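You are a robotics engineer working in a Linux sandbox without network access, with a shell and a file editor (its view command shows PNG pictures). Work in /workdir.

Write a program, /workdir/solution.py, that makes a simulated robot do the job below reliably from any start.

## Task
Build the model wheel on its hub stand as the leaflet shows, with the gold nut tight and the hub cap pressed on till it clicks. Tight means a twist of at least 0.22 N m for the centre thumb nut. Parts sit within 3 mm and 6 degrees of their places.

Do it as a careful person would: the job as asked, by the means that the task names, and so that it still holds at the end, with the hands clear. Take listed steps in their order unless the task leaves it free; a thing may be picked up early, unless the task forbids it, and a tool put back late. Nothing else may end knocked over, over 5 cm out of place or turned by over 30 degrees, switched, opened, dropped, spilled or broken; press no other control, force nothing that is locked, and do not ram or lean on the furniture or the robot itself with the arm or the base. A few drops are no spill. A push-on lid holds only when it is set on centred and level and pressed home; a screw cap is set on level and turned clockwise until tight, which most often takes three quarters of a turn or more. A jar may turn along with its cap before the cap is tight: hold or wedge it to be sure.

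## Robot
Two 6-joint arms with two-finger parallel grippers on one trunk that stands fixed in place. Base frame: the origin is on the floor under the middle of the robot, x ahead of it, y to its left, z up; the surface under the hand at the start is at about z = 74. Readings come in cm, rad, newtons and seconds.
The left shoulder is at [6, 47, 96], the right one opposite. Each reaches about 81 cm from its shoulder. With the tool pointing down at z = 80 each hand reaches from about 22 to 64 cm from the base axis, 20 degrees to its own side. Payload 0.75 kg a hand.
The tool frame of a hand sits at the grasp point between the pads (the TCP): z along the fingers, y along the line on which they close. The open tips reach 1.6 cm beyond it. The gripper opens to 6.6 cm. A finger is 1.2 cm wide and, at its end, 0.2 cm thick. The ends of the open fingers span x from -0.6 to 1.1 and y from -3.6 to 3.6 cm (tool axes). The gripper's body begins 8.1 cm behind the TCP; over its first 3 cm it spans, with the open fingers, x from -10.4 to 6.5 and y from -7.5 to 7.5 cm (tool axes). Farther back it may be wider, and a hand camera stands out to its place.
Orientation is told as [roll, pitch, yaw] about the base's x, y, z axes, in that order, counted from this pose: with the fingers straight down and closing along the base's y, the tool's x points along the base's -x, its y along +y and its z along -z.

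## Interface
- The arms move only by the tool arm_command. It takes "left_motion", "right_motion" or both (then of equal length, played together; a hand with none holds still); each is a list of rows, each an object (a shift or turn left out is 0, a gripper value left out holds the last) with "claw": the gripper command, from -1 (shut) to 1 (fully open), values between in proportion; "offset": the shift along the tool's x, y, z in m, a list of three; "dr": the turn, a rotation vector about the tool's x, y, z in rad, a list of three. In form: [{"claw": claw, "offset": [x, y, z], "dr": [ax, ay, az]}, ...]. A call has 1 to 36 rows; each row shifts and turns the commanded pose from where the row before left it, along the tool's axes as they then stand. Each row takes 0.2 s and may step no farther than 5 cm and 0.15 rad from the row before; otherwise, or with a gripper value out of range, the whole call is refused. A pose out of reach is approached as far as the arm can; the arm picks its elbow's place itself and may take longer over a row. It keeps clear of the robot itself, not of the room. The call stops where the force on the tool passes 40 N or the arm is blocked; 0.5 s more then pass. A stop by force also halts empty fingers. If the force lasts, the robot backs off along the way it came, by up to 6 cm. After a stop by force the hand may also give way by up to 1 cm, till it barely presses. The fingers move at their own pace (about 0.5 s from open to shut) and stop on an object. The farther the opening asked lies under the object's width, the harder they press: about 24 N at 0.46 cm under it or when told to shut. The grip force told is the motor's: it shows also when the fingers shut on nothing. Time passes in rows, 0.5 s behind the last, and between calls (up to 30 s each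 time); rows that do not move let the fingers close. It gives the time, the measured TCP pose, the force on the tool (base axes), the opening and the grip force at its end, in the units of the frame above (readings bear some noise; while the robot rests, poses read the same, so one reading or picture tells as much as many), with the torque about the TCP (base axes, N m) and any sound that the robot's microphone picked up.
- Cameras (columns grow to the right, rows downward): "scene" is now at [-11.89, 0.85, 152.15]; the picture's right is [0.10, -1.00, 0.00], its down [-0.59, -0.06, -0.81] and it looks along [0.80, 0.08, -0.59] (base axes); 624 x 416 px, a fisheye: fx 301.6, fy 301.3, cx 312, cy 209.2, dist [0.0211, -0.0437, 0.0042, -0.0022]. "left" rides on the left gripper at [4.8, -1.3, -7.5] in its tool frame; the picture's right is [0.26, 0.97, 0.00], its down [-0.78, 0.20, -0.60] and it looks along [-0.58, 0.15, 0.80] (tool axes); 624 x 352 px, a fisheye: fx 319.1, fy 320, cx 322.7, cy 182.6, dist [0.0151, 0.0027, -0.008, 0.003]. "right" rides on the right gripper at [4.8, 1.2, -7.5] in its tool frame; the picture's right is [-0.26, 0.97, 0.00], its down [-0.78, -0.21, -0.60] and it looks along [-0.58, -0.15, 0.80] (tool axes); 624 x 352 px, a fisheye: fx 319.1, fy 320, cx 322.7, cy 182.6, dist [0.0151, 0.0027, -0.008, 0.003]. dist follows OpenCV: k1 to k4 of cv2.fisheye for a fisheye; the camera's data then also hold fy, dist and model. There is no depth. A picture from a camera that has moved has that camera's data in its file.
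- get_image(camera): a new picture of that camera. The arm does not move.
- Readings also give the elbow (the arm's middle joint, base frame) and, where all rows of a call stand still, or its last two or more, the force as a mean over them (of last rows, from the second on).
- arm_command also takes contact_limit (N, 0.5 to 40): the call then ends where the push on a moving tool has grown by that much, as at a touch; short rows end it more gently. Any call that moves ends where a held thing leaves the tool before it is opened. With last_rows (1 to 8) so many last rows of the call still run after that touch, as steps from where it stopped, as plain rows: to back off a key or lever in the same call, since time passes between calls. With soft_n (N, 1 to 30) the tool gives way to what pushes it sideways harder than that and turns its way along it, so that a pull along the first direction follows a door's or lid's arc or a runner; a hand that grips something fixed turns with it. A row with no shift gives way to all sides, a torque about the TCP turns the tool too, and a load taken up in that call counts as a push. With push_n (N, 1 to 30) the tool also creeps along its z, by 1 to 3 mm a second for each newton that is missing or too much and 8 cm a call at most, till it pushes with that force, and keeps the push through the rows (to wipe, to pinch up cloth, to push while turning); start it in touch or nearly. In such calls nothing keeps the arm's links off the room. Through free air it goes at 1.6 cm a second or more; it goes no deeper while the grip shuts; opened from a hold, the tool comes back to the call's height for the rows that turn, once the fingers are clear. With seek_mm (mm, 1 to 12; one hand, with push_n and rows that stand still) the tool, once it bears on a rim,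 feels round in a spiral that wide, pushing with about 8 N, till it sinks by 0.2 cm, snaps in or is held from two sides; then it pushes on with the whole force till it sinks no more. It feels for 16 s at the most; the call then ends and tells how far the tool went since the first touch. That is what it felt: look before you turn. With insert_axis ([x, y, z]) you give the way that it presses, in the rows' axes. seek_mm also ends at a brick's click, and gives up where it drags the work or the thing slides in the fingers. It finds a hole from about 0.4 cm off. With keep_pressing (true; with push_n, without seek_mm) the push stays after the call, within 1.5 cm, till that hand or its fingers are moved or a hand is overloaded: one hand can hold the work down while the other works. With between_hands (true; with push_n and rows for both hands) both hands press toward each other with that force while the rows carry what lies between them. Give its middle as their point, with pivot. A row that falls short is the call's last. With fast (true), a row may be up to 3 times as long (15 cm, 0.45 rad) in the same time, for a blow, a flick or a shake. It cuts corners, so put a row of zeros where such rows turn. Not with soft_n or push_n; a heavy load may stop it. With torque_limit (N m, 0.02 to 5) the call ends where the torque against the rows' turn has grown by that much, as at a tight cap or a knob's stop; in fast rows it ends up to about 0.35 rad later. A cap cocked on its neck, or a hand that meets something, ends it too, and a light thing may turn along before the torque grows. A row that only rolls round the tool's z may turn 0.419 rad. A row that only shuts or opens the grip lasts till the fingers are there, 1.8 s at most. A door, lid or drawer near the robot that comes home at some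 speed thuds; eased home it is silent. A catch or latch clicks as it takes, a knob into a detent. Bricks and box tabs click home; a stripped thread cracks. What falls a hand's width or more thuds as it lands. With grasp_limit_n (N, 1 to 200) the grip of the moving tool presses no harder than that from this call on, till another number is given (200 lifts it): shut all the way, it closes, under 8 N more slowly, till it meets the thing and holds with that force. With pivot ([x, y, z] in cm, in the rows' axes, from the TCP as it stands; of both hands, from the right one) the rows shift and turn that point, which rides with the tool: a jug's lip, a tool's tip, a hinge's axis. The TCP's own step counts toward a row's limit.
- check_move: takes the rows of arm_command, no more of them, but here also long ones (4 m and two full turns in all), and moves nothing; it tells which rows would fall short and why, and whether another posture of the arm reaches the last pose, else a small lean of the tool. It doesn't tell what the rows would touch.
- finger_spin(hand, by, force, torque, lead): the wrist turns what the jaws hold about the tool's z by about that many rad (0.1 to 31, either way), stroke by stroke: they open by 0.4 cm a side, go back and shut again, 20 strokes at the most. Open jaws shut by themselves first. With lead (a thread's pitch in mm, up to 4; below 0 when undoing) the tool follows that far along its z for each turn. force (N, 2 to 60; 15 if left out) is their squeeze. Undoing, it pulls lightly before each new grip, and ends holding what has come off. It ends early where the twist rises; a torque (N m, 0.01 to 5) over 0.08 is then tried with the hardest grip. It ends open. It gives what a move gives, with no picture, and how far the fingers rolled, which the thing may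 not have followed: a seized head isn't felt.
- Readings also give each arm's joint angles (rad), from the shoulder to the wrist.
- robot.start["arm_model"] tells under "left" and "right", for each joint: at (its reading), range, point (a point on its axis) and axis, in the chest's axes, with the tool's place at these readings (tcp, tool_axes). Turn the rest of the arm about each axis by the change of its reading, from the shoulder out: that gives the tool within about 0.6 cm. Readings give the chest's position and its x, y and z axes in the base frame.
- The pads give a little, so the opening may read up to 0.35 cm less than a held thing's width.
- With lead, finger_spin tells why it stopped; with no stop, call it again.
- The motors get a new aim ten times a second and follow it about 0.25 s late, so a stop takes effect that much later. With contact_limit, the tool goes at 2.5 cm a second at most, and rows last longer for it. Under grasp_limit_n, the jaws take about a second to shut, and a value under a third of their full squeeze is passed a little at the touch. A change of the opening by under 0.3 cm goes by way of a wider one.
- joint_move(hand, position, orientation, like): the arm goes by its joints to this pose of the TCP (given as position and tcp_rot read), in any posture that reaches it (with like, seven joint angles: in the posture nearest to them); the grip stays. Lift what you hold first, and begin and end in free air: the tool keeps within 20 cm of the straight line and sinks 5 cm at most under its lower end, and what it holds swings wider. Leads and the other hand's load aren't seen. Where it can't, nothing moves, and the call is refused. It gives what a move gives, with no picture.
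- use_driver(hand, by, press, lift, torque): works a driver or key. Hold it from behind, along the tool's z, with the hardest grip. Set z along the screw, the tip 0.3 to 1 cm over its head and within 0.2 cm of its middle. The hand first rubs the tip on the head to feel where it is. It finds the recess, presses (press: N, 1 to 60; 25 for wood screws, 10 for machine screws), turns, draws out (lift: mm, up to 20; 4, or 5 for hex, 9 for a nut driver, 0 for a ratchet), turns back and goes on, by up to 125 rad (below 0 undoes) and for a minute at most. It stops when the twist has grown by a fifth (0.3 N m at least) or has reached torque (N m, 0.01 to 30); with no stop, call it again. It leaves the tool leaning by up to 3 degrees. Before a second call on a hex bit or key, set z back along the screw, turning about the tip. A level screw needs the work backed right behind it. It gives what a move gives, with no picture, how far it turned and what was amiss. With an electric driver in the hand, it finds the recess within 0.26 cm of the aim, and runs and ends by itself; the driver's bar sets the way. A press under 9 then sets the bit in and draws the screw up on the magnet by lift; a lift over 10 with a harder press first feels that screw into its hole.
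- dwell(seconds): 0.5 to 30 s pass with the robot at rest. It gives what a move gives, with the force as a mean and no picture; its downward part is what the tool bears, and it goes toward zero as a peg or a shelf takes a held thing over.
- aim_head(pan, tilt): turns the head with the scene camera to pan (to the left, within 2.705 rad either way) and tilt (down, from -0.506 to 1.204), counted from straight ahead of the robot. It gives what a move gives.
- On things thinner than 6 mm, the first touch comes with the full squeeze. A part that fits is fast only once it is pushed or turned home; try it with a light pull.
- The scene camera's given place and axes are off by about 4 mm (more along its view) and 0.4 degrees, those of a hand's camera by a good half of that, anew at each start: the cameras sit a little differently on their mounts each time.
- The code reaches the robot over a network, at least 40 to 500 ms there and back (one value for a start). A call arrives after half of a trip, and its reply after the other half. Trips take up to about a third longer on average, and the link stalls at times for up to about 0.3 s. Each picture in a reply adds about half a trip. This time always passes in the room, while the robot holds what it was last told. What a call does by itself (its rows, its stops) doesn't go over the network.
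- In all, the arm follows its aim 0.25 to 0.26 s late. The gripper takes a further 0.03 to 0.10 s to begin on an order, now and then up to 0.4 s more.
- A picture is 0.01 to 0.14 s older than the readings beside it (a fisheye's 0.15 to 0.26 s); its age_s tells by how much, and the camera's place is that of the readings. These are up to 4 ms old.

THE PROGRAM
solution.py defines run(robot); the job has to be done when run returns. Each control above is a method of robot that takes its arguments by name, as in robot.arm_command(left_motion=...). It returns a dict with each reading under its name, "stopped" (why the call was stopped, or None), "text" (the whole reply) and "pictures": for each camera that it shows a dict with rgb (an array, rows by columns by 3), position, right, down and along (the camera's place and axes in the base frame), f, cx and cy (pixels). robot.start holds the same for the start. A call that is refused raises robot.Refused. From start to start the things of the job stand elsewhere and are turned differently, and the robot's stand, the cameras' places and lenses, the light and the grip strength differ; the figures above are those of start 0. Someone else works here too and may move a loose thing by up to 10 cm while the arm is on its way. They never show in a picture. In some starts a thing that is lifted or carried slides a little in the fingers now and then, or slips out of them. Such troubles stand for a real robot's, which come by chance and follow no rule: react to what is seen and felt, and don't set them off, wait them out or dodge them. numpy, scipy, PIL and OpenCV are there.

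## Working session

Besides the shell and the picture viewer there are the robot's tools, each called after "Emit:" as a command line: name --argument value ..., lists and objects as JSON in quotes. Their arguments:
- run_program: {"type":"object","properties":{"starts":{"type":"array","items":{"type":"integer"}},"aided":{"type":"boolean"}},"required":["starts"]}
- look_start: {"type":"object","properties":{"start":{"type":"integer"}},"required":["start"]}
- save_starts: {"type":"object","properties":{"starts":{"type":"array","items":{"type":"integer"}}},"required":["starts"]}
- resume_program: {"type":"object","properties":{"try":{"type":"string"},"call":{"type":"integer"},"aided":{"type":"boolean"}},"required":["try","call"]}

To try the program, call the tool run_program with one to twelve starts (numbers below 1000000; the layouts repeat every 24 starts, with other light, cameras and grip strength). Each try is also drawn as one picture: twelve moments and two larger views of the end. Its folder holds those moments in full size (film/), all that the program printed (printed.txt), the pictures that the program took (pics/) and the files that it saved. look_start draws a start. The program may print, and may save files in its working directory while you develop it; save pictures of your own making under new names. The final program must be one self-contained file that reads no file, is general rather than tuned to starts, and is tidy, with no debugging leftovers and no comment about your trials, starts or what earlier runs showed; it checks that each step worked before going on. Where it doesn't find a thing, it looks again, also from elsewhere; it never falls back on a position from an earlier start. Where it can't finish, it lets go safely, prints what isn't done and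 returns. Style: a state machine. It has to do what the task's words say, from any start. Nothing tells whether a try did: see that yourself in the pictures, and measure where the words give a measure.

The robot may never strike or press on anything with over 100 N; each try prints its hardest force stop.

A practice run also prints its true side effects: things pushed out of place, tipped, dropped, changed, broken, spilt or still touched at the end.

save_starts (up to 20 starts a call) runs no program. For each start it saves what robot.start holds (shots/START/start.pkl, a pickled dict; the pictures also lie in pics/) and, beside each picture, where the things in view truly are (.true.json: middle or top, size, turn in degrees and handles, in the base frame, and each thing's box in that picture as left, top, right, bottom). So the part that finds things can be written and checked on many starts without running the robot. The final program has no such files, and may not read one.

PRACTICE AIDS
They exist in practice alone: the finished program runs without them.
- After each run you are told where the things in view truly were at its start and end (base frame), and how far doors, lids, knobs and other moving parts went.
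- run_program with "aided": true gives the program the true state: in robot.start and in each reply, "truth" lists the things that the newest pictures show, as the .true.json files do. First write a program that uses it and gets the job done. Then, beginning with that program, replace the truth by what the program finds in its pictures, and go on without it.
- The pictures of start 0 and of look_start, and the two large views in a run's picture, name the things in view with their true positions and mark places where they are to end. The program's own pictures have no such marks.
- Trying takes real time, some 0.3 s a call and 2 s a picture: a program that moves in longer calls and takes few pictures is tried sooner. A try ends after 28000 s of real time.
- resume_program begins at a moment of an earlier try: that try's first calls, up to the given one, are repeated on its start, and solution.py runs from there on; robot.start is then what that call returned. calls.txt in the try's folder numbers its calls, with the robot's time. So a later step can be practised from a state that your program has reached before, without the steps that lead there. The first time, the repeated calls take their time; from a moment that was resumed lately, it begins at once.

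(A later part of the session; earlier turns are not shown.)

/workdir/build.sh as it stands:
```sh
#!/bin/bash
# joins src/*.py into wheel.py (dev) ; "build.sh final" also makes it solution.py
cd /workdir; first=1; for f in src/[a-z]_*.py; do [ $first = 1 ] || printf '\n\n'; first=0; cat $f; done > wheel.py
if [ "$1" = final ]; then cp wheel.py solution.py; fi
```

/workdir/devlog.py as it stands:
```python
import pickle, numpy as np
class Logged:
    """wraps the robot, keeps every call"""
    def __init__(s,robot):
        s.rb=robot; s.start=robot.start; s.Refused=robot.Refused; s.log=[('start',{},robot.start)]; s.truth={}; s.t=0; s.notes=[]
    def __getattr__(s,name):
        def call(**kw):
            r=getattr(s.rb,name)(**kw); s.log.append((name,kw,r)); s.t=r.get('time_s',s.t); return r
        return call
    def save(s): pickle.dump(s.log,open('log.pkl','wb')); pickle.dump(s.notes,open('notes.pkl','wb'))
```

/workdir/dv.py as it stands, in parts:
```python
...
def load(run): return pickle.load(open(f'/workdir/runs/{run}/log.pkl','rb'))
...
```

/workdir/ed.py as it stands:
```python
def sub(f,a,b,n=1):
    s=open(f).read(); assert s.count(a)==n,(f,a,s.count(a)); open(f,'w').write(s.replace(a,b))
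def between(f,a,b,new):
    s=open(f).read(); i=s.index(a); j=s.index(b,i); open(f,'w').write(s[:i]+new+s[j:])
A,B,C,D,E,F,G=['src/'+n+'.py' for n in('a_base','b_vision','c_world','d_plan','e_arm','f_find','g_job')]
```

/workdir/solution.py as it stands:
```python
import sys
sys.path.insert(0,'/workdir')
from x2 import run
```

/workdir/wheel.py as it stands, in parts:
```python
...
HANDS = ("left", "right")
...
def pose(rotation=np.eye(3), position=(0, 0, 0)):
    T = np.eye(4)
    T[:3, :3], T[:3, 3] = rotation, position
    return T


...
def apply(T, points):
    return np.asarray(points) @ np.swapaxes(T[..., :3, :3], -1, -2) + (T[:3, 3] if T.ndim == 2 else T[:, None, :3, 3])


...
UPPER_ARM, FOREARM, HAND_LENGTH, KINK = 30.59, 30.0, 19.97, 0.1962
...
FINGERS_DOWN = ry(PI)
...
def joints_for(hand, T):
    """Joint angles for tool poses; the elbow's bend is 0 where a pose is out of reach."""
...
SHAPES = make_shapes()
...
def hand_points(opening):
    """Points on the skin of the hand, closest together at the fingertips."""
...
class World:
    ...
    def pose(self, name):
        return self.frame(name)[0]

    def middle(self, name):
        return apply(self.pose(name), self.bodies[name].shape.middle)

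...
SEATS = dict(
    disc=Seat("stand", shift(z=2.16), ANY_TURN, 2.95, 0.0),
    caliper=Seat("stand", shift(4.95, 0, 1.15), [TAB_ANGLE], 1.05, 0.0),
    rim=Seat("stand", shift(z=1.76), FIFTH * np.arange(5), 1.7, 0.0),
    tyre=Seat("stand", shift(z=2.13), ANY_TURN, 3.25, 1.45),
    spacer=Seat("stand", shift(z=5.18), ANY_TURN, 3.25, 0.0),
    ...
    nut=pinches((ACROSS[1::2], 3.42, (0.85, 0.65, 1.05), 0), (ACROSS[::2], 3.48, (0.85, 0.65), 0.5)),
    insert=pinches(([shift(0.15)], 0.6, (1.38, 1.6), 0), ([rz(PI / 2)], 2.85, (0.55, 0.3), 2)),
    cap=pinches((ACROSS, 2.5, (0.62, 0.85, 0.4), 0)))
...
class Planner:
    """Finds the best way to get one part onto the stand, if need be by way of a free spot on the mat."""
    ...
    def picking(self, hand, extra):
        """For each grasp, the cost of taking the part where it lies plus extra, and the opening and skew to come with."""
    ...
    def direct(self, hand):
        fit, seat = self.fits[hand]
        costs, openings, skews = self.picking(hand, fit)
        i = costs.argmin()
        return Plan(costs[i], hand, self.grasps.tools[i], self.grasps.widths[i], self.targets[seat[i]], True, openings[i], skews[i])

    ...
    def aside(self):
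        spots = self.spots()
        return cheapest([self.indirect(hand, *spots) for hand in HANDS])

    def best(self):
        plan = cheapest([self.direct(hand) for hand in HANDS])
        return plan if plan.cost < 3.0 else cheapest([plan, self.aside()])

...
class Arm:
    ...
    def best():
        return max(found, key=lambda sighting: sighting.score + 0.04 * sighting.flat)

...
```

```bash
cd /workdir && grep "make_way\|inspect insert\|!!" /tmp/d/3/dev.txt | head -12; cat > y1.py <<'EOF'
from dv import *
import dev
st=pickle.load(open('/tmp/d/3/states.pkl','rb'))
print([(a,b) for a,b,_ in st][:22])
for call in [a for a,b,_ in st if b=='prepare'][2:4]+[183]:
    d=pickle.loads([x for x in st if x[0]==call][0][2]); w=d['world']
    for b in w.bodies.values(): b.shape=SHAPES[b.kind]
    n='insert0' if call!=183 else d['name']
    P=Planner(w,n,SEATS['insert'].turns)
    T=w.pose(n); print(n,w.middle(n),np.degrees(np.arctan2(T[1,0],T[0,0])))
    for h in HANDS:
        c,o,s=P.picking(h,0); print(call,h,np.isfinite(c).sum(),c.min(),np.isfinite(P.fits[h][0]).sum(),P.direct(h).cost)
    print(P.best().cost,P.aside().cost)
print({n:w.middle(n).round(1).tolist() for n in w.bodies})
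EOF
python3 y1.py
```

```text
42 101 inspect insert0 insert [60.72 -7.72 76.16] seen 0.00 shown 0 tilt 0 cpu 0.1
42 101 make_way insert0  cpu 0.5
59 138 make_way insert0  cpu 0.5
183 454 !! prepare: no way to take the insert
184 456 inspect insert0 insert [60.72 -7.72 76.16] seen 0.00 shown 0 tilt 0 cpu 0.1
184 456 !! prepare: no way to take the insert
186 462 inspect insert1 insert [ 30.52 -24.3   74.96] seen 0.00 shown 0 tilt 0 cpu 0.1
203 494 inspect insert2 insert [ 30.78 -35.4   74.96] seen 0.00 shown 0 tilt 0 cpu 0.1
219 524 inspect insert3 insert [ 42.4  -26.58  76.16] seen 0.00 shown 0 tilt 0 cpu 0.1
235 558 inspect insert4 insert [ 46.39 -39.12  76.16] seen 0.00 shown 0 tilt 0 cpu 0.1
251 590 inspect insert0 insert [60.72 -7.72 76.16] seen 0.00 shown 0 tilt 0 cpu 0.1
251 590 !! prepare: no way to take the insert
[(0, 'search'), (5, 'prepare'), (10, 'fit'), (25, 'prepare'), (31, 'fit'), (44, 'prepare'), (49, 'fit'), (62, 'prepare'), (67, 'fit'), (78, 'prepare'), (83, 'fit'), (96, 'prepare'), (101, 'fit'), (110, 'screw'), (172, 'screw'), (183, 'prepare'), (184, 'prepare'), (186, 'prepare'), (191, 'fit'), (203, 'prepare'), (208, 'fit'), (219, 'prepare')]
insert0 [60.72 -7.72 76.16] 131.0
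44 left 0 inf 0 inf
44 right 0 inf 56 inf
inf inf
insert0 [60.72 -7.72 76.16] 131.0
62 left 0 inf 19 inf
62 right 0 inf 59 inf
inf inf
insert0 [60.72 -7.72 76.16] 131.0
183 left 0 inf 17 inf
183 right 0 inf 50 inf
inf inf
{'mat': [48.5, -9.5, 74.6], 'disc': [46.5, -9.5, 78.1], 'caliper': [42.5, -12.4, 77.5], 'rim': [46.5, -9.5, 78.8], 'tyre': [46.5, -9.5, 79.0], 'spacer': [46.5, -9.5, 80.8], 'insert0': [60.7, -7.7, 76.2], 'insert1': [30.5, -24.3, 75.0], 'insert2': [30.8, -35.4, 75.0], 'insert3': [42.4, -26.6, 76.2], 'insert4': [46.4, -39.1, 76.2], 'nut': [46.5, -9.5, 81.9], 'cap': [52.8, -49.6, 76.0], 'stand': [46.5, -9.5, 79.4]}
```

```bash
cd /workdir && python3 - <<'EOF'
from ed import *
sub(D,'2.85, (0.55, 0.3), 2))','2.85, (0.55, 0.3, 0.72), 2))')
EOF
./build.sh && python3 dry.py 3 7 | cut -c1-200; grep "make_way" /tmp/d/3/dev.txt /tmp/d/7/dev.txt; echo "import sys; sys.path.insert(0,'/workdir')
from dev import run" > solution.py; cp wheel.py wheel012.py
```

```text
3 The wheel is built; the nut was tightened with 0.45 N m and the cap clicked.
   t 670 cpu 14 set-downs 1 []
7 The wheel is built; the nut was tightened with 0.45 N m and the cap clicked.
   t 769 cpu 19 set-downs 2 []
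/tmp/d/3/dev.txt:42 101 make_way insert0 right cost 5.1 final 0 open 4.7 skew 0.00 tilt 30 pitch 30 cpu 0.6
/tmp/d/3/dev.txt:70 157 make_way insert0  cpu 0.6
/tmp/d/7/dev.txt:54 120 make_way insert0  cpu 0.4
/tmp/d/7/dev.txt:56 126 make_way cap  cpu 1.3
/tmp/d/7/dev.txt:72 157 make_way insert0  cpu 0.4
/tmp/d/7/dev.txt:72 157 make_way cap  cpu 1.3
```

Emit:
run_program --starts '[36,37,38,39,40,41,42,43,44,45,46,47]' --aided true

```text
start 36: the program ran to its end; ended at 1099 s after 597 calls; force stops 0; side effects: none; picture: runs/012_start36/film.png
truly, at the start (base frame, cm): brake disc middle [63.9, 21.1, 76.0], turned -100.0 degrees; brake caliper middle [43.8, 15.5, 76.4], turned -37.0 degrees; wheel rim middle [62.8, -27.1, 77.0], turned -2.0 degrees; model tyre middle [44.6, 31.3, 76.9], turned -96.0 degrees; spacer collar middle [47.6, -21.9, 75.6], turned 128.0 degrees; spoke insert middle [67.2, -11.0, 75.0], turned 41.0 degrees; spoke insert middle [37.6, -17.0, 76.2], turned -81.0 degrees; spoke insert middle [35.4, -36.0, 76.2], turned -143.0 degrees; spoke insert middle [30.8, -14.2, 75.0], turned 5.0 degrees; spoke insert middle [31.9, -47.4, 75.0], turned -169.0 degrees; centre thumb nut middle [39.5, -24.3, 75.8], turned -39.0 degrees; hub cap middle [41.4, -38.6, 76.0], turned 14.0 degrees; hub stand middle [46.5, -4.5, 79.4], turned -90.0 degrees; wheel board middle [48.5, -4.5, 74.6], turned -90.0 degrees
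truly, at the end (base frame, cm): brake disc middle [46.8, -4.6, 78.2], turned -130.0 degrees; brake caliper middle [42.8, -7.4, 77.6], turned -145.0 degrees; wheel rim middle [46.8, -4.5, 78.8], turned 52.0 degrees; model tyre middle [46.8, -4.5, 79.1], turned -53.0 degrees; spacer collar middle [46.8, -4.5, 80.8], turned 139.0 degrees; spoke insert middle [51.7, -3.1, 80.4], turned 16.0 degrees; spoke insert middle [43.6, -8.6, 80.4], turned -128.0 degrees; spoke insert middle [42.0, -2.8, 80.4], turned 160.0 degrees; spoke insert middle [49.7, -8.8, 80.4], turned -56.0 degrees; spoke insert middle [46.9, 0.6, 80.4], turned 88.0 degrees; centre thumb nut middle [46.8, -4.6, 81.9], turned -96.0 degrees; hub cap middle [46.8, -4.6, 83.5], turned -17.0 degrees
The wheel is built; the nut was tightened with 0.33 N m and the cap clicked.

start 37: the program ran to its end; ended at 1066 s after 624 calls; force stops 0; side effects: none; picture: runs/012_start37/film.png
truly, at the start (base frame, cm): brake disc middle [45.3, 14.8, 76.0], turned 83.0 degrees; brake caliper middle [30.6, -0.1, 76.4], turned -170.0 degrees; wheel rim middle [52.1, -22.7, 77.0], turned -31.0 degrees; model tyre middle [43.8, 37.8, 76.9], turned -60.0 degrees; spacer collar middle [58.3, 4.1, 75.6], turned -19.0 degrees; spoke insert middle [36.2, -14.8, 76.2], turned 142.0 degrees; spoke insert middle [42.0, -44.5, 75.0], turned 172.0 degrees; spoke insert middle [26.8, -25.4, 75.6], turned 177.0 degrees; spoke insert middle [34.5, -28.0, 76.2], turned -176.0 degrees; spoke insert middle [50.0, -41.9, 75.9], turned -145.0 degrees; centre thumb nut middle [28.6, -8.3, 75.8], turned 70.0 degrees; hub cap middle [60.9, -9.5, 74.8], turned -160.0 degrees; hub stand middle [41.5, 0.5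, 79.4], turned -90.0 degrees; wheel board middle [43.5, 0.5, 74.6], turned -90.0 degrees
truly, at the end (base frame, cm): brake disc middle [41.5, 0.6, 78.2], turned 65.0 degrees; brake caliper middle [37.4, -2.1, 77.6], turned -147.0 degrees; wheel rim middle [41.6, 0.7, 78.8], turned -22.0 degrees; model tyre middle [41.5, 0.6, 79.1], turned -95.0 degrees; spacer collar middle [41.6, 0.6, 80.8], turned -55.0 degrees; spoke insert middle [42.0, 5.8, 80.4], turned 86.0 degrees; spoke insert middle [44.4, -3.7, 80.4], turned -58.0 degrees; spoke insert middle [26.5, -25.4, 75.5], turned 176.0 degrees; spoke insert middle [38.3, -3.2, 80.4], turned -128.0 degrees; spoke insert middle [36.9, 2.6, 80.4], turned 158.0 degrees; centre thumb nut middle [41.5, 0.6, 81.9], turned 50.0 degrees; hub cap middle [60.9, -9.5, 74.8], turned -160.0 degrees; hub stand middle [41.5, 0.6, 79.4], turned -92.0 degrees; wheel board middle [43.5, 0.5, 74.6], turned -90.0 degrees
capped

start 38: the program ran to its end; ended at 954 s after 540 calls; force stops 0; side effects: none; picture: runs/012_start38/film.png
truly, at the start (base frame, cm): brake disc middle [58.4, 26.4, 76.0], turned -104.0 degrees; brake caliper middle [43.6, 12.2, 76.4], turned -113.0 degrees; wheel rim middle [53.2, -21.9, 77.0], turned 36.0 degrees; model tyre middle [39.0, 31.0, 76.9], turned -90.0 degrees; spacer collar middle [64.3, 6.3, 74.4], turned 96.0 degrees; spoke insert middle [37.9, -15.9, 76.2], turned 11.0 degrees; spoke insert middle [28.4, -3.7, 76.2], turned 164.0 degrees; spoke insert middle [27.5, -32.1, 76.1], turned -70.0 degrees; spoke insert middle [51.8, -39.9, 76.2], turned 99.0 degrees; spoke insert middle [40.0, -43.4, 75.0], turned 68.0 degrees; centre thumb nut middle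 [53.0, 16.6, 75.8], turned -122.0 degrees; hub cap middle [29.4, 9.6, 76.0], turned -145.0 degrees; hub stand middle [41.5, 0.5, 79.4], turned -90.0 degrees; wheel board middle [43.5, 0.5, 74.6], turned -90.0 degrees
truly, at the end (base frame, cm): brake disc middle [41.5, 0.7, 78.2], turned -137.0 degrees; wheel rim middle [41.5, 0.8, 78.8], turned 52.0 degrees; model tyre middle [41.5, 0.8, 79.1], turned -107.0 degrees; spacer collar middle [41.5, 0.7, 80.8], turned 98.0 degrees; spoke insert middle [44.3, -3.5, 80.4], turned -56.0 degrees; spoke insert middle [36.6, 2.5, 80.4], turned 161.0 degrees; spoke insert middle [46.4, 2.1, 80.4], turned 17.0 degrees; spoke insert middle [38.4, -3.2, 80.4], turned -128.0 degrees; spoke insert middle [41.7, 5.9, 80.4], turned 87.0 degrees; centre thumb nut middle [41.4, 0.7, 81.9], turned 174.0 degrees; hub cap middle [41.4, 0.7, 83.5], turned -149.0 degrees
The wheel is built; the nut was tightened with 0.34 N m and the cap clicked.

start 39: the program ran to its end; ended at 184 s after 79 calls; force stops 0; side effects: none; picture: runs/012_start39/film.png
truly, at the start (base frame, cm): brake disc middle [55.9, 20.6, 76.0], turned 7.0 degrees; brake caliper middle [61.0, 7.8, 74.8], turned -86.0 degrees; wheel rim middle [50.0, -20.0, 77.0], turned -90.0 degrees; model tyre middle [36.3, 39.2, 76.9], turned 96.0 degrees; spacer collar middle [28.3, 15.0, 75.6], turned 56.0 degrees; spoke insert middle [28.7, -20.5, 76.2], turned -126.0 degrees; spoke insert middle [28.1, -5.3, 76.2], turned -141.0 degrees; spoke insert middle [55.2, -33.1, 76.2], turned -51.0 degrees; spoke insert middle [37.3, -41.7, 75.9], turned -141.0 degrees; spoke insert middle [36.9, -31.6, 76.2], turned 127.0 degrees; centre thumb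 nut middle [28.3, 6.3, 75.8], turned 47.0 degrees; hub stand middle [41.5, 0.5, 79.4], turned -90.0 degrees; wheel board middle [43.5, 0.5, 74.6], turned -90.0 degrees
truly, at the end (base frame, cm): brake disc middle [41.5, 0.5, 78.2], turned -23.0 degrees; brake caliper middle [61.0, 7.8, 74.8], turned -86.0 degrees; wheel rim middle [50.0, -20.0, 77.0], turned -90.0 degrees; model tyre middle [36.3, 39.2, 76.9], turned 96.0 degrees; spacer collar middle [28.3, 15.0, 75.6], turned 56.0 degrees; spoke insert middle [28.7, -20.5, 76.2], turned -126.0 degrees; spoke insert middle [28.1, -5.4, 76.2], turned -141.0 degrees; spoke insert middle [55.3, -33.1, 76.2], turned -51.0 degrees; spoke insert middle [37.3, -41.7, 75.9], turned -141.0 degrees; spoke insert middle [36.9, -31.6, 76.2], turned 127.0 degrees; centre thumb nut middle [28.3, 6.3, 75.8], turned 47.0 degrees; hub cap middle [55.5, 1.9, 76.0], turned 136.0 degrees
Not done: caliper, rim, tyre, spacer, nut, insert, insert, insert, insert, insert, cap

start 40: the program ran to its end; ended at 1026 s after 635 calls; force stops 0; side effects: none; picture: runs/012_start40/film.png
truly, at the start (base frame, cm): brake disc middle [56.0, 28.7, 76.0], turned 51.0 degrees; brake caliper middle [38.9, -14.6, 76.4], turned 82.0 degrees; wheel rim middle [50.0, -20.0, 77.0], turned -90.0 degrees; model tyre middle [36.4, 38.3, 76.9], turned -180.0 degrees; spacer collar middle [52.0, 14.0, 75.6], turned 147.0 degrees; spoke insert middle [37.8, -41.6, 75.6], turned -95.0 degrees; spoke insert middle [46.8, -33.4, 76.2], turned 2.0 degrees; spoke insert middle [26.0, -26.7, 75.0], turned 15.0 degrees; spoke insert middle [29.1, -35.1, 76.2], turned -82.0 degrees; spoke insert middle [55.7, -33.0, 76.2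], turned 9.0 degrees; centre thumb nut middle [60.2, -2.1, 75.3], turned -78.0 degrees; hub cap middle [61.8, 5.4, 74.8], turned 91.0 degrees; hub stand middle [41.5, 0.5, 79.4], turned -90.0 degrees; wheel board middle [43.5, 0.5, 74.6], turned -90.0 degrees
truly, at the end (base frame, cm): brake disc middle [41.6, 0.7, 78.2], turned 19.0 degrees; brake caliper middle [37.5, -2.1, 77.6], turned -144.0 degrees; wheel rim middle [41.5, 0.8, 78.8], turned -92.0 degrees; model tyre middle [41.5, 0.8, 79.1], turned 117.0 degrees; spacer collar middle [41.6, 0.7, 80.8], turned 124.0 degrees; spoke insert middle [46.4, 2.2, 80.4], turned 16.0 degrees; spoke insert middle [44.4, -3.4, 80.4], turned -55.0 degrees; spoke insert middle [41.6, 5.9, 80.4], turned 88.0 degrees; spoke insert middle [38.3, -3.3, 80.4], turned -128.0 degrees; spoke insert middle [36.6, 2.4, 80.4], turned 161.0 degrees; centre thumb nut middle [41.5, 0.7, 81.9], turned -24.0 degrees; hub cap middle [41.5, 0.7, 83.5], turned 40.0 degrees
The wheel is built; the nut was tightened with 0.44 N m and the cap clicked.

start 41: the program ran to its end; ended at 959 s after 498 calls; force stops 0; side effects: none; picture: runs/012_start41/film.png
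truly, at the start (base frame, cm): brake disc middle [62.9, 19.8, 76.0], turned 148.0 degrees; brake caliper middle [46.9, 7.2, 76.4], turned 52.0 degrees; wheel rim middle [54.7, -22.8, 77.0], turned 176.0 degrees; model tyre middle [39.4, 30.1, 76.9], turned 20.0 degrees; spacer collar middle [56.0, 8.8, 75.6], turned 23.0 degrees; spoke insert middle [37.8, -33.6, 76.2], turned -27.0 degrees; spoke insert middle [31.8, 1.2, 75.6], turned 167.0 degrees; spoke insert middle [33.8, -9.0, 76.2], turned 25.0 degrees; spoke insert middle [44.2, -43.9, 76.2], turned -29.0 degrees; spoke insert middle [58.0, -38.2, 76.2], turned 62.0 degrees; centre thumb nut middle [35.1, 8.0, 75.8], turned -180.0 degrees; hub cap middle [39.3, -20.6, 76.0], turned -72.0 degrees; hub stand middle [46.5, -4.5, 79.4], turned -90.0 degrees; wheel board middle [48.5, -4.5, 74.6], turned -90.0 degrees
truly, at the end (base frame, cm): brake disc middle [46.5, -4.7, 78.2], turned 147.0 degrees; brake caliper middle [42.5, -7.4, 77.6], turned -145.0 degrees; wheel rim middle [46.5, -4.6, 78.8], turned -164.0 degrees; model tyre middle [46.5, -4.6, 79.1], turned 62.0 degrees; spacer collar middle [46.5, -4.7, 80.8], turned -11.0 degrees; spoke insert middle [46.7, 0.5, 80.4], turned 88.0 degrees; spoke insert middle [51.5, -3.1, 80.4], turned 16.0 degrees; spoke insert middle [41.7, -2.9, 80.4], turned 161.0 degrees; spoke insert middle [49.5, -8.9, 80.4], turned -56.0 degrees; spoke insert middle [43.4, -8.6, 80.4], turned -128.0 degrees; centre thumb nut middle [46.5, -4.6, 81.9], turned 128.0 degrees; hub cap middle [46.5, -4.6, 83.5], turned -71.0 degrees
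The wheel is built; the nut was tightened with 0.33 N m and the cap clicked.

start 42: the program ran to its end; ended at 988 s after 556 calls; force stops 0; side effects: none; picture: runs/012_start42/film.png
truly, at the start (base frame, cm): brake disc middle [56.8, 28.3, 76.0], turned 144.0 degrees; brake caliper middle [60.5, 3.2, 75.2], turned 50.0 degrees; wheel rim middle [51.3, -20.0, 77.0], turned 103.0 degrees; model tyre middle [35.2, 38.4, 76.9], turned 69.0 degrees; spacer collar middle [43.5, 22.8, 75.6], turned 123.0 degrees; spoke insert middle [28.4, -2.0, 76.2], turned -50.0 degrees; spoke insert middle [31.3, -20.6, 76.2], turned 134.0 degrees; spoke insert middle [42.7, -44.3, 75.0], turned 139.0 degrees; spoke insert middle [34.2, -11.5, 76.2], turned 51.0 degrees; spoke insert middle [42.6, -36.7, 76.2], turned -101.0 degrees; centre thumb nut middle [56.4, -6.1, 75.8], turned -98.0 degrees; hub cap middle [40.0, 17.1, 76.0], turned -104.0 degrees; hub stand middle [41.5, 0.5, 79.4], turned -90.0 degrees; wheel board middle [43.5, 0.5, 74.6], turned -90.0 degrees; wheel leaflet middle [74.7, -4.5, 87.3], turned -90.0 degrees
truly, at the end (base frame, cm): brake disc middle [41.5, 0.6, 78.2], turned 113.0 degrees; wheel rim middle [41.4, 0.7, 78.8], turned 126.0 degrees; model tyre middle [41.4, 0.7, 79.1], turned 23.0 degrees; spacer collar middle [41.5, 0.7, 80.8], turned 106.0 degrees; spoke insert middle [38.4, -3.4, 80.4], turned -127.0 degrees; spoke insert middle [41.5, 5.8, 80.4], turned 90.0 degrees; spoke insert middle [46.3, 2.2, 80.4], turned 18.0 degrees; spoke insert middle [36.5, 2.3, 80.4], turned 162.0 degrees; spoke insert middle [44.3, -3.5, 80.4], turned -55.0 degrees; centre thumb nut middle [41.4, 0.7, 81.9], turned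 -122.0 degrees; hub cap middle [41.4, 0.7, 83.5], turned -117.0 degrees
The wheel is built; the nut was tightened with 0.34 N m and the cap clicked.

start 43: the program ran to its end; ended at 496 s after 255 calls; force stops 0; side effects: none; picture: runs/012_start43/film.png
truly, at the start (base frame, cm): brake disc middle [65.0, 10.0, 75.8], turned -157.0 degrees; brake caliper middle [36.1, 1.5, 76.4], turned -24.0 degrees; wheel rim middle [59.0, -26.2, 77.0], turned -104.0 degrees; model tyre middle [41.9, 32.8, 76.9], turned -61.0 degrees; spacer collar middle [61.0, 22.7, 75.6], turned -105.0 degrees; spoke insert middle [33.4, 12.1, 76.2], turned -93.0 degrees; spoke insert middle [45.9, -28.6, 76.2], turned -171.0 degrees; spoke insert middle [50.0, -48.1, 75.0], turned 126.0 degrees; spoke insert middle [42.0, -44.0, 76.2], turned -9.0 degrees; spoke insert middle [30.9, -41.5, 75.6], turned 149.0 degrees; centre thumb nut middle [64.7, -6.8, 75.5], turned 169.0 degrees; hub cap middle [40.5, 6.4, 76.0], turned -174.0 degrees; hub stand middle [46.5, -4.5, 79.4], turned -90.0 degrees; wheel board middle [48.5, -4.5, 74.6], turned -90.0 degrees
truly, at the end (base frame, cm): brake disc middle [46.7, -4.8, 78.2], turned -143.0 degrees; brake caliper middle [42.7, -7.6, 77.6], turned -143.0 degrees; wheel rim middle [46.7, -4.8, 78.8], turned -90.0 degrees; model tyre middle [46.7, -4.7, 79.1], turned -16.0 degrees; spacer collar middle [46.6, -4.8, 80.8], turned -88.0 degrees; spoke insert middle [33.4, 12.1, 76.2], turned -93.0 degrees; spoke insert middle [45.9, -28.6, 76.2], turned -171.0 degrees; spoke insert middle [50.0, -48.1, 75.0], turned 126.0 degrees; spoke insert middle [42.0, -44.0, 76.2], turned -9.0 degrees; spoke insert middle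 [30.9, -41.5, 75.6], turned 150.0 degrees; centre thumb nut middle [64.7, -6.8, 75.5], turned 169.0 degrees; hub cap middle [47.9, 9.0, 76.0], turned 179.0 degrees
Not done: nut, insert, insert, insert, insert, insert, cap

start 44: the program ran to its end; ended at 1086 s after 626 calls; force stops 0; side effects: none; picture: runs/012_start44/film.png
truly, at the start (base frame, cm): brake disc middle [59.3, 11.9, 76.0], turned -179.0 degrees; brake caliper middle [55.8, 26.5, 76.4], turned 98.0 degrees; wheel rim middle [55.0, -25.0, 77.0], turned -90.0 degrees; model tyre middle [41.3, 28.1, 76.9], turned -6.0 degrees; spacer collar middle [61.2, -3.0, 75.6], turned 70.0 degrees; spoke insert middle [53.5, -46.6, 75.9], turned -148.0 degrees; spoke insert middle [30.1, -29.0, 75.0], turned 5.0 degrees; spoke insert middle [30.3, -15.2, 75.0], turned 168.0 degrees; spoke insert middle [36.7, -48.8, 75.0], turned 140.0 degrees; spoke insert middle [46.5, -36.9, 76.2], turned 65.0 degrees; centre thumb nut middle [36.6, 10.5, 75.8], turned 102.0 degrees; hub cap middle [34.1, 4.3, 76.0], turned 77.0 degrees; hub stand middle [46.5, -4.5, 79.4], turned -90.0 degrees; wheel board middle [48.5, -4.5, 74.6], turned -90.0 degrees
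truly, at the end (base frame, cm): brake disc middle [47.0, -4.5, 78.2], turned 133.0 degrees; wheel rim middle [47.0, -4.5, 78.8], turned -94.0 degrees; model tyre middle [47.0, -4.5, 79.1], turned 36.0 degrees; spacer collar middle [47.0, -4.4, 80.8], turned 79.0 degrees; spoke insert middle [47.3, 0.7, 80.4], turned 86.0 degrees; spoke insert middle [43.7, -8.4, 80.4], turned -130.0 degrees; spoke insert middle [49.7, -8.8, 80.4], turned -58.0 degrees; spoke insert middle [51.9, -3.2, 80.4], turned 14.0 degrees; spoke insert middle [42.2, -2.5, 80.4], turned 158.0 degrees; centre thumb nut middle [46.9, -4.5, 81.9], turned 58.0 degrees; hub cap middle [46.9, -4.5, 83.5], turned 71.0 degrees
The wheel is built; the nut was tightened with 0.33 N m and the cap clicked.

start 45: the program ran to its end; ended at 1108 s after 676 calls; force stops 0; side effects: none; picture: runs/012_start45/film.png
truly, at the start (base frame, cm): brake disc middle [66.4, 16.6, 76.0], turned -78.0 degrees; brake caliper middle [39.4, 8.2, 76.4], turned -37.0 degrees; wheel rim middle [57.6, -19.3, 77.0], turned 85.0 degrees; model tyre middle [43.7, 35.2, 76.9], turned 175.0 degrees; spacer collar middle [53.0, 19.3, 75.6], turned -157.0 degrees; spoke insert middle [42.0, -44.1, 75.0], turned -105.0 degrees; spoke insert middle [41.1, -15.2, 76.2], turned 138.0 degrees; spoke insert middle [40.8, -28.0, 76.2], turned 148.0 degrees; spoke insert middle [53.0, -35.6, 76.2], turned 146.0 degrees; spoke insert middle [36.0, -37.1, 75.0], turned -4.0 degrees; centre thumb nut middle [35.8, -1.3, 74.6], turned 71.0 degrees; hub cap middle [61.1, -30.4, 76.0], turned -66.0 degrees; hub stand middle [51.5, 0.5, 79.4], turned -90.0 degrees; wheel board middle [53.5, 0.5, 74.6], turned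 -90.0 degrees
truly, at the end (base frame, cm): brake disc middle [51.3, 0.5, 78.2], turned -94.0 degrees; wheel rim middle [51.3, 0.5, 78.8], turned 126.0 degrees; model tyre middle [51.3, 0.6, 79.1], turned -140.0 degrees; spacer collar middle [51.3, 0.5, 80.8], turned -142.0 degrees; spoke insert middle [54.3, -3.6, 80.4], turned -54.0 degrees; spoke insert middle [48.3, -3.5, 80.4], turned -126.0 degrees; spoke insert middle [56.2, 2.2, 80.4], turned 18.0 degrees; spoke insert middle [46.5, 2.2, 80.4], turned 162.0 degrees; spoke insert middle [51.3, 5.6, 80.4], turned 90.0 degrees; centre thumb nut middle [51.3, 0.5, 81.9], turned 0.0 degrees; hub cap middle [51.3, 0.5, 83.5], turned -73.0 degrees
The wheel is built; the nut was tightened with 0.35 N m and the cap clicked.

start 46: the program ran to its end; ended at 1153 s after 634 calls; force stops 0; side effects: none; picture: runs/012_start46/film.png
truly, at the start (base frame, cm): brake disc middle [62.8, 16.2, 76.0], turned 39.0 degrees; brake caliper middle [49.7, 12.2, 76.4], turned 90.0 degrees; wheel rim middle [55.0, -26.8, 77.0], turned -89.0 degrees; model tyre middle [44.0, 26.0, 76.9], turned -90.0 degrees; spacer collar middle [34.4, -5.2, 75.6], turned 75.0 degrees; spoke insert middle [36.6, -30.6, 76.2], turned -81.0 degrees; spoke insert middle [56.0, -45.2, 76.2], turned -118.0 degrees; spoke insert middle [35.1, -48.0, 75.0], turned -74.0 degrees; spoke insert middle [30.3, -19.6, 75.0], turned -156.0 degrees; spoke insert middle [40.8, -17.4, 76.2], turned -127.0 degrees; centre thumb nut middle [62.0, 2.3, 75.8], turned 151.0 degrees; hub cap middle [36.4, 7.6, 76.0], turned 94.0 degrees; hub stand middle [46.5, -4.5, 79.4], turned -90.0 degrees; wheel board middle [48.5, -4.5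, 74.6], turned -90.0 degrees
truly, at the end (base frame, cm): brake disc middle [47.1, -4.1, 78.2], turned 14.0 degrees; brake caliper middle [43.0, -7.0, 77.6], turned -144.0 degrees; wheel rim middle [47.0, -4.1, 78.8], turned -91.0 degrees; model tyre middle [47.0, -4.1, 79.1], turned -63.0 degrees; spacer collar middle [47.0, -4.1, 80.8], turned 102.0 degrees; spoke insert middle [42.2, -2.4, 80.4], turned 161.0 degrees; spoke insert middle [52.0, -2.6, 80.4], turned 17.0 degrees; spoke insert middle [50.0, -8.2, 80.4], turned -55.0 degrees; spoke insert middle [30.3, -19.6, 75.0], turned -156.0 degrees; spoke insert middle [44.0, -8.2, 80.4], turned -127.0 degrees; centre thumb nut middle [47.0, -4.1, 81.9], turned 124.0 degrees; hub cap middle [36.5, 7.7, 76.0], turned 94.0 degrees; hub stand middle [47.0, -4.1, 79.4], turned -90.0 degrees; wheel board middle [48.6, -4.4, 74.6], turned -90.0 degrees; wheel leaflet middle [83.8, -1.6, 87.3], turned -94.0 degrees
capped

start 47: the program ran to its end; ended at 1155 s after 580 calls; force stops 0; side effects: wm insert3 is still touched; picture: runs/012_start47/film.png
truly, at the start (base frame, cm): brake disc middle [52.0, 19.0, 76.0], turned -90.0 degrees; brake caliper middle [31.0, 15.8, 76.4], turned -34.0 degrees; wheel rim middle [54.9, -19.3, 77.0], turned 168.0 degrees; model tyre middle [34.6, 34.1, 76.9], turned -4.0 degrees; spacer collar middle [53.0, 31.1, 75.6], turned 167.0 degrees; spoke insert middle [40.1, -40.4, 76.2], turned 130.0 degrees; spoke insert middle [34.0, -21.4, 76.2], turned -95.0 degrees; spoke insert middle [52.8, -36.7, 76.2], turned -94.0 degrees; spoke insert middle [30.2, -33.2, 76.2], turned -8.0 degrees; spoke insert middle [50.5, -31.3, 76.2], turned 95.0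 degrees; centre thumb nut middle [62.5, 15.9, 74.6], turned 21.0 degrees; hub cap middle [54.8, 7.0, 76.0], turned 64.0 degrees; hub stand middle [41.5, 0.5, 79.4], turned -90.0 degrees; wheel board middle [43.5, 0.5, 74.6], turned -90.0 degrees
truly, at the end (base frame, cm): brake disc middle [41.8, 0.6, 78.2], turned -121.0 degrees; brake caliper middle [37.7, -2.2, 77.6], turned -145.0 degrees; wheel rim middle [41.8, 0.7, 78.8], turned -165.0 degrees; model tyre middle [41.8, 0.7, 79.1], turned -8.0 degrees; spacer collar middle [41.8, 0.6, 80.8], turned 116.0 degrees; spoke insert middle [46.7, 2.1, 80.4], turned 16.0 degrees; spoke insert middle [38.6, -3.3, 80.4], turned -128.0 degrees; spoke insert middle [44.6, -3.6, 80.4], turned -57.0 degrees; spoke insert middle [42.1, 5.8, 80.5], turned 87.0 degrees; spoke insert middle [37.0, 2.4, 80.4], turned 160.0 degrees; centre thumb nut middle [41.7, 0.7, 81.9], turned -35.0 degrees; hub cap middle [55.0, 7.1, 76.0], turned 64.0 degrees; hub stand middle [41.7, 0.7, 79.4], turned -90.0 degrees; wheel board middle [43.7, 0.5, 74.6], turned -90.0 degrees; wheel leaflet middle [80.8, 4.1, 87.3], turned -94.0 degrees
capped
```

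```bash
cd /workdir; ls runs | grep 012; for s in 36 37 38 39 40 41 42 43 44 45 46 47; do echo "== $s"; grep "!!\|^   #" runs/012_start$s/dev.txt | grep -v "stops so far\|torque grew\|tool went" | sed 's/; the commanded.*//' | cut -c1-120 | head -24; done
```

```text
012_start36
012_start37
012_start38
012_start39
012_start40
012_start41
012_start42
012_start43
012_start44
012_start45
012_start46
012_start47
== 36
   #90 stopped in row 3 (left hand): it sank and bears again, or is held from two sides
142 248 !! pick: the rim doesn't lie as it did
146 255 !! inspect: no rim at the place where it was believed to be
   #589 heard: snap
597 1098 !! The wheel is built; the nut was tightened with 0.33 N m and the cap clicked.
== 37
405 716 !! fit: the insert doesn't go home
485 838 !! fit: the insert doesn't go home
519 891 !! pick: the right arm stopped: out of reach
   #519 right hand out of reach, approached as far as the arm can: row 8 (row 8: the arm would meet the robot's body; sh
520 893 !! pick: the right arm stopped: out of reach
   #520 right hand out of reach, approached as far as the arm can: row 3 (row 3: the arm would meet the robot's body; sh
582 992 !! pick: the right arm stopped: out of reach
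   #582 right hand out of reach, approached as far as the arm can: row 10 (row 10: the arm would meet the robot's body; 
583 994 !! pick: the right arm stopped: out of reach
   #583 right hand out of reach, approached as far as the arm can: row 1 (row 1: the arm would meet the robot's body; sh
616 1048 !! pick: the right arm stopped: out of reach
   #616 right hand out of reach, approached as far as the arm can: row 27 (row 27: the arm would meet the robot's body; 
617 1050 !! pick: the right arm stopped: out of reach
   #617 right hand out of reach, approached as far as the arm can: row 1 (row 1: the arm would meet the robot's body; sh
618 1052 !! pick: the right arm stopped: out of reach
   #618 right hand out of reach, approached as far as the arm can: row 1 (row 1: the arm would meet the robot's body; sh
619 1053 !! pick: the right arm stopped: out of reach
   #619 right hand out of reach, approached as far as the arm can: row 2 (row 2: the arm would meet the robot's body; sh
620 1056 !! pick: the right arm stopped: out of reach
   #620 right hand out of reach, approached as far as the arm can: row 5 (row 5: the arm would meet the robot's body; sh
621 1059 !! pick: the right arm stopped: out of reach
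   #621 right hand out of reach, approached as far as the arm can: row 6 (row 6: the arm would meet the robot's body; sh
622 1061 !! pick: the right arm stopped: out of reach
   #622 right hand out of reach, approached as far as the arm can: row 1 (row 1: the arm would meet the robot's body; sh
== 38
404 726 !! pick: the right arm stopped: out of reach
   #404 right hand out of reach, approached as far as the arm can: row 15 (row 15: the arm would meet the robot's body; 
405 728 !! pick: the right arm stopped: out of reach
   #405 right hand out of reach, approached as far as the arm can: row 2 (row 2: the arm would meet the robot's body; sh
457 815 !! pick: the right arm stopped: out of reach
   #457 right hand out of reach, approached as far as the arm can: row 11 (row 11: the arm would meet the robot's body; 
458 817 !! pick: the right arm stopped: out of reach
   #458 right hand out of reach, approached as far as the arm can: row 4 (row 4: the arm would meet the robot's body; sh
459 818 !! pick: the right arm stopped: out of reach
   #459 right hand out of reach, approached as far as the arm can: row 1 (row 1: the arm would meet the robot's body; sh
460 820 !! pick: the right arm stopped: out of reach
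   #460 right hand out of reach, approached as far as the arm can: row 3 (row 3: the arm would meet the robot's body; sh
461 822 !! pick: the right arm stopped: out of reach
   #461 right hand out of reach, approached as far as the arm can: row 2 (row 2: the arm would meet the robot's body; sh
462 824 !! pick: the right arm stopped: out of reach
   #462 right hand out of reach, approached as far as the arm can: row 4 (row 4: the arm would meet the robot's body; sh
463 826 !! pick: the right arm stopped: out of reach
   #463 right hand out of reach, approached as far as the arm can: row 1 (row 1: the arm would meet the robot's body; sh
505 898 !! pick: the fingers met something over the cap
   #533 heard: snap
536 947 !! release: the left arm stopped: stopped in row 6 (left hand): the held thing left the tool
   #536 stopped in row 6 (left hand): the held thing left the tool
540 954 !! The wheel is built; the nut was tightened with 0.34 N m and the cap clicked.
== 39
41 85 !! prepare: no way to take the caliper
45 95 !! prepare: no way to take the caliper
49 106 !! prepare: no way to take the caliper
53 116 !! prepare: no way to take the caliper
61 139 !! pick: the fingers met something over the caliper
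66 148 !! prepare: no way to take the caliper
70 157 !! prepare: no way to take the caliper
74 168 !! prepare: no way to take the caliper
78 177 !! prepare: no way to take the caliper
79 184 !! Not done: caliper, rim, tyre, spacer, nut, insert, insert, insert, insert, insert, cap
== 40
   #185 stopped in row 3 (left hand): it sank and bears again, or is held from two sides
   #628 heard: snap
631 1017 !! release: the left arm stopped: stopped in row 5 (left hand): the held thing left the tool
   #631 stopped in row 5 (left hand): the held thing left the tool
635 1026 !! The wheel is built; the nut was tightened with 0.44 N m and the cap clicked.
== 41
   #490 heard: snap
498 959 !! The wheel is built; the nut was tightened with 0.33 N m and the cap clicked.
== 42
   #235 stopped in row 3 (right hand): it sank and bears again, or is held from two sides
493 875 !! verify: the insert isn't home
   #548 heard: snap
556 988 !! The wheel is built; the nut was tightened with 0.34 N m and the cap clicked.
== 43
80 156 !! pick: the fingers met something over the rim
   #207 stopped in row 3 (left hand): it sank and bears again, or is held from two sides
222 398 !! prepare: no way to take the nut
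226 411 !! prepare: no way to take the nut
230 423 !! prepare: no way to take the nut
234 435 !! prepare: no way to take the nut
238 446 !! prepare: no way to take the nut
242 455 !! prepare: no way to take the nut
246 464 !! prepare: no way to take the nut
250 474 !! prepare: no way to take the nut
254 487 !! prepare: no way to take the nut
255 496 !! Not done: nut, insert, insert, insert, insert, insert, cap
== 44
150 263 !! pick: the fingers met something over the spacer
467 804 !! inspect: no insert at the place where it was believed to be
555 955 !! verify: the insert isn't home
576 1001 !! pick: the right arm stopped: out of reach
   #576 right hand out of reach, approached as far as the arm can: row 4 (row 4: the arm would meet the robot's body; sh
580 1007 !! pick: the right arm stopped: out of reach
   #580 right hand out of reach, approached as far as the arm can: row 2 (row 2: the arm would meet the robot's body; sh
   #618 heard: snap
626 1086 !! The wheel is built; the nut was tightened with 0.33 N m and the cap clicked.
== 45
   #661 heard: snap
664 1086 !! release: the right arm stopped: stopped in row 6 (right hand): the held thing left the tool
   #664 stopped in row 6 (right hand): the held thing left the tool
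676 1108 !! The wheel is built; the nut was tightened with 0.35 N m and the cap clicked.
== 46
120 215 !! fit: the caliper doesn't go home
197 336 !! fit: the caliper doesn't go home
634 1153 !! capped
== 47
391 774 !! pick: the fingers met something over the insert
398 792 !! pick: the insert doesn't lie as it did
455 899 !! pick: the insert doesn't lie as it did
476 940 !! inspect: no insert at the place where it was believed to be
542 1074 !! inspect: no insert at the place where it was believed to be
580 1154 !! capped
```

```bash
cd /workdir && python3 - <<'EOF'
from dv import *
for s in (37,38,44):
    L=load(f'012_start{s}')
    for i,(n,k,r) in enumerate(L):
        if 'out of reach' in r.get('text',''):
            T=pose(Rotation.from_euler('xyz',r['right_tcp_rot']).as_matrix(),r['right_position'])@FINGERS_DOWN
            q=joints_for('right',T); wr=T[:3,3]-HAND_LENGTH*T[:3,2]; P=apply(T,hand_points(6.6)); 
            print(s,i,'tcp',T[:3,3],'wrist',wr,'elbow',r['right_elbow'],'q',q,'minx',P[P[:,0].argmin()],'w',r['right_width'])
            if i in(519,404,576): print([l for l in r['text'].split('\n') if 'out of reach' in l])
EOF
```

```text
37 519 tcp [ 25.21 -23.31  79.93] wrist [ 22.77 -12.3   96.41] elbow [14.51, -29.4, 119.6] q [ 1.12  0.69  1.76 -0.38  1.21 -0.04] minx [ 15.94 -18.45  89.25] w 6.57
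["right hand out of reach, approached as far as the arm can: row 8 (row 8: the arm would meet the robot's body; short by 1.2 cm and 0.087 rad)"]
37 520 tcp [ 25.45 -23.32  79.6 ] wrist [ 21.49 -13.49  96.53] elbow [13.8, -30.1, 120.31] q [ 1.14  0.65  1.83 -0.45  1.1   0.01] minx [ 15.42 -19.53  88.62] w 6.57
37 582 tcp [ 25.06 -23.01  79.96] wrist [ 18.62 -17.37  98.  ] elbow [11.9, -33.08, 122.59] q [ 1.17  0.51  2.02 -0.58  0.84  0.12] minx [ 13.96 -22.2   88.47] w 6.6
37 583 tcp [ 25.03 -23.03  79.96] wrist [ 18.57 -17.43  98.01] elbow [11.9, -33.19, 122.59] q [ 1.17  0.51  2.02 -0.58  0.84  0.12] minx [ 13.93 -22.26  88.47] w 6.6
37 616 tcp [ 25.12 -24.24  80.44] wrist [ 17.98 -21.21  98.84] elbow [11.12, -35.91, 124.09] q [ 1.14  0.41  2.16 -0.67  0.67  0.19] minx [ 13.78 -24.96  88.64] w 6.57
37 617 tcp [ 25.11 -24.25  80.44] wrist [ 17.97 -21.23  98.84] elbow [11.08, -36.01, 124.09] q [ 1.14  0.41  2.16 -0.67  0.67  0.19] minx [ 13.77 -24.98  88.64] w 6.57
37 618 tcp [ 25.1  -24.26  80.45] wrist [ 17.96 -21.24  98.85] elbow [11.08, -36.01, 124.09] q [ 1.14  0.41  2.16 -0.67  0.67  0.19] minx [ 13.76 -24.99  88.65] w 6.57
37 619 tcp [ 25.3  -24.53  80.54] wrist [ 17.46 -22.5   98.8 ] elbow [10.81, -36.7, 124.41] q [ 1.13  0.38  2.21 -0.77  0.61  0.33] minx [ 13.15 -24.87 100.52] w 6.57
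37 620 tcp [ 26.24 -23.4   81.13] wrist [ 19.84 -13.59  97.31] elbow [12.81, -30.6, 120.92] q [ 1.18  0.62  1.86 -0.57  1.12  0.14] minx [ 15.01 -19.77  88.68] w 6.57
37 621 tcp [ 25.44 -25.08  81.14] wrist [ 17.47 -23.01  99.33] elbow [10.62, -37.49, 124.7] q [ 1.12  0.35  2.23 -0.77  0.62  0.53] minx [ 12.73 -24.63 100.77] w 6.57
37 622 tcp [ 25.43 -25.1   81.13] wrist [ 17.46 -23.04  99.32] elbow [10.62, -37.49, 124.7] q [ 1.12  0.35  2.23 -0.77  0.62  0.53] minx [ 12.72 -24.68 100.76] w 6.57
37 623 tcp [ 25.42 -25.11  81.13] wrist [ 17.45 -23.05  99.32] elbow [10.48, -37.5, 124.7] q [ 1.12  0.35  2.23 -0.77  0.62  0.53] minx [ 12.71 -24.69 100.76] w 6.57
37 624 tcp [ 25.6  -25.46  81.11] wrist [ 17.08 -24.3   99.13] elbow [10.4, -38.1, 124.9] q [ 1.12  0.33  2.27 -0.87  0.56 -0.02] minx [ 12.39 -22.26 100.14] w 6.57
38 404 tcp [ 25.34 -31.14  82.16] wrist [ 17.02 -22.62  98.19] elbow [10.92, -36.21, 124.22] q [ 1.15  0.4   2.22 -0.76  0.94  0.05] minx [ 13.03 -19.27  98.11] w 6.6
["right hand out of reach, approached as far as the arm can: row 15 (row 15: the arm would meet the robot's body; short by 0.5 cm and 0.052 rad)"]
38 405 tcp [ 25.35 -31.15  81.91] wrist [ 16.91 -24.24  98.64] elbow [10.49, -37.59, 124.69] q [ 1.12  0.35  2.28 -0.79  0.84  0.01] minx [ 12.67 -21.21  98.86] w 6.6
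38 457 tcp [ 25.17 -28.17  80.52] wrist [ 18.77 -19.17  97.16] elbow [12.21, -33.39, 122.69] q [ 1.14  0.51  2.08 -0.62  0.97  0.06] minx [ 14.13 -25.88  88.83] w 6.6
38 458 tcp [ 23.61 -31.25  81.19] wrist [ 21.31 -22.09  98.79] elbow [12.7, -36.2, 123.77] q [ 1.02  0.43  2.13 -0.42  0.98  0.05] minx [ 14.33 -26.61  90.61] w 6.6
38 459 tcp [ 23.6  -31.27  81.2 ] wrist [ 21.3  -22.11  98.8 ] elbow [12.59, -36.2, 123.83] q [ 1.02  0.43  2.13 -0.42  0.98  0.05] minx [ 14.32 -26.63  90.62] w 6.6
38 460 tcp [ 24.26 -32.04  81.22] wrist [ 19.19 -23.31  98.45] elbow [11.68, -36.71, 124.19] q [ 1.06  0.4   2.21 -0.58  0.92  0.06] minx [ 13.71 -29.15  89.98] w 6.6
38 461 tcp [ 23.5  -32.91  81.92] wrist [ 19.65 -24.44  99.59] elbow [11.29, -38.29, 124.8] q [ 1.03  0.34  2.23 -0.5   0.92  0.07] minx [ 13.45 -29.28  90.99] w 6.6
38 462 tcp [ 24.53 -31.38  81.18] wrist [ 18.37 -25.87  99.36] elbow [10.58, -39.11, 125.21] q [ 1.04  0.31  2.3  -0.65  0.74  0.05] minx [ 13.63 -30.89  89.97] w 6.6
38 463 tcp [ 24.51 -31.36  81.16] wrist [ 18.33 -25.91  99.35] elbow [10.58, -39.11, 125.21] q [ 1.04  0.3   2.3  -0.65  0.73  0.05] minx [ 13.61 -30.93  89.95] w 6.6
44 576 tcp [ 29.85 -15.17  77.22] wrist [ 24.31 -13.5   96.33] elbow [15.3, -29.99, 119.69] q [ 1.07  0.68  1.78 -0.47  0.67 -1.49] minx [ 15.87 -14.22  87.19] w 2.39
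["right hand out of reach, approached as far as the arm can: row 4 (row 4: the arm would meet the robot's body; short by 0.4 cm and 0.0 rad)"]
44 580 tcp [ 29.01 -14.8   79.3 ] wrist [ 20.84 -12.75  97.41] elbow [13.2, -30.31, 120.5] q [ 1.16  0.64  1.81 -0.67  0.73 -1.26] minx [ 13.77 -13.79  87.2 ] w 2.39
```

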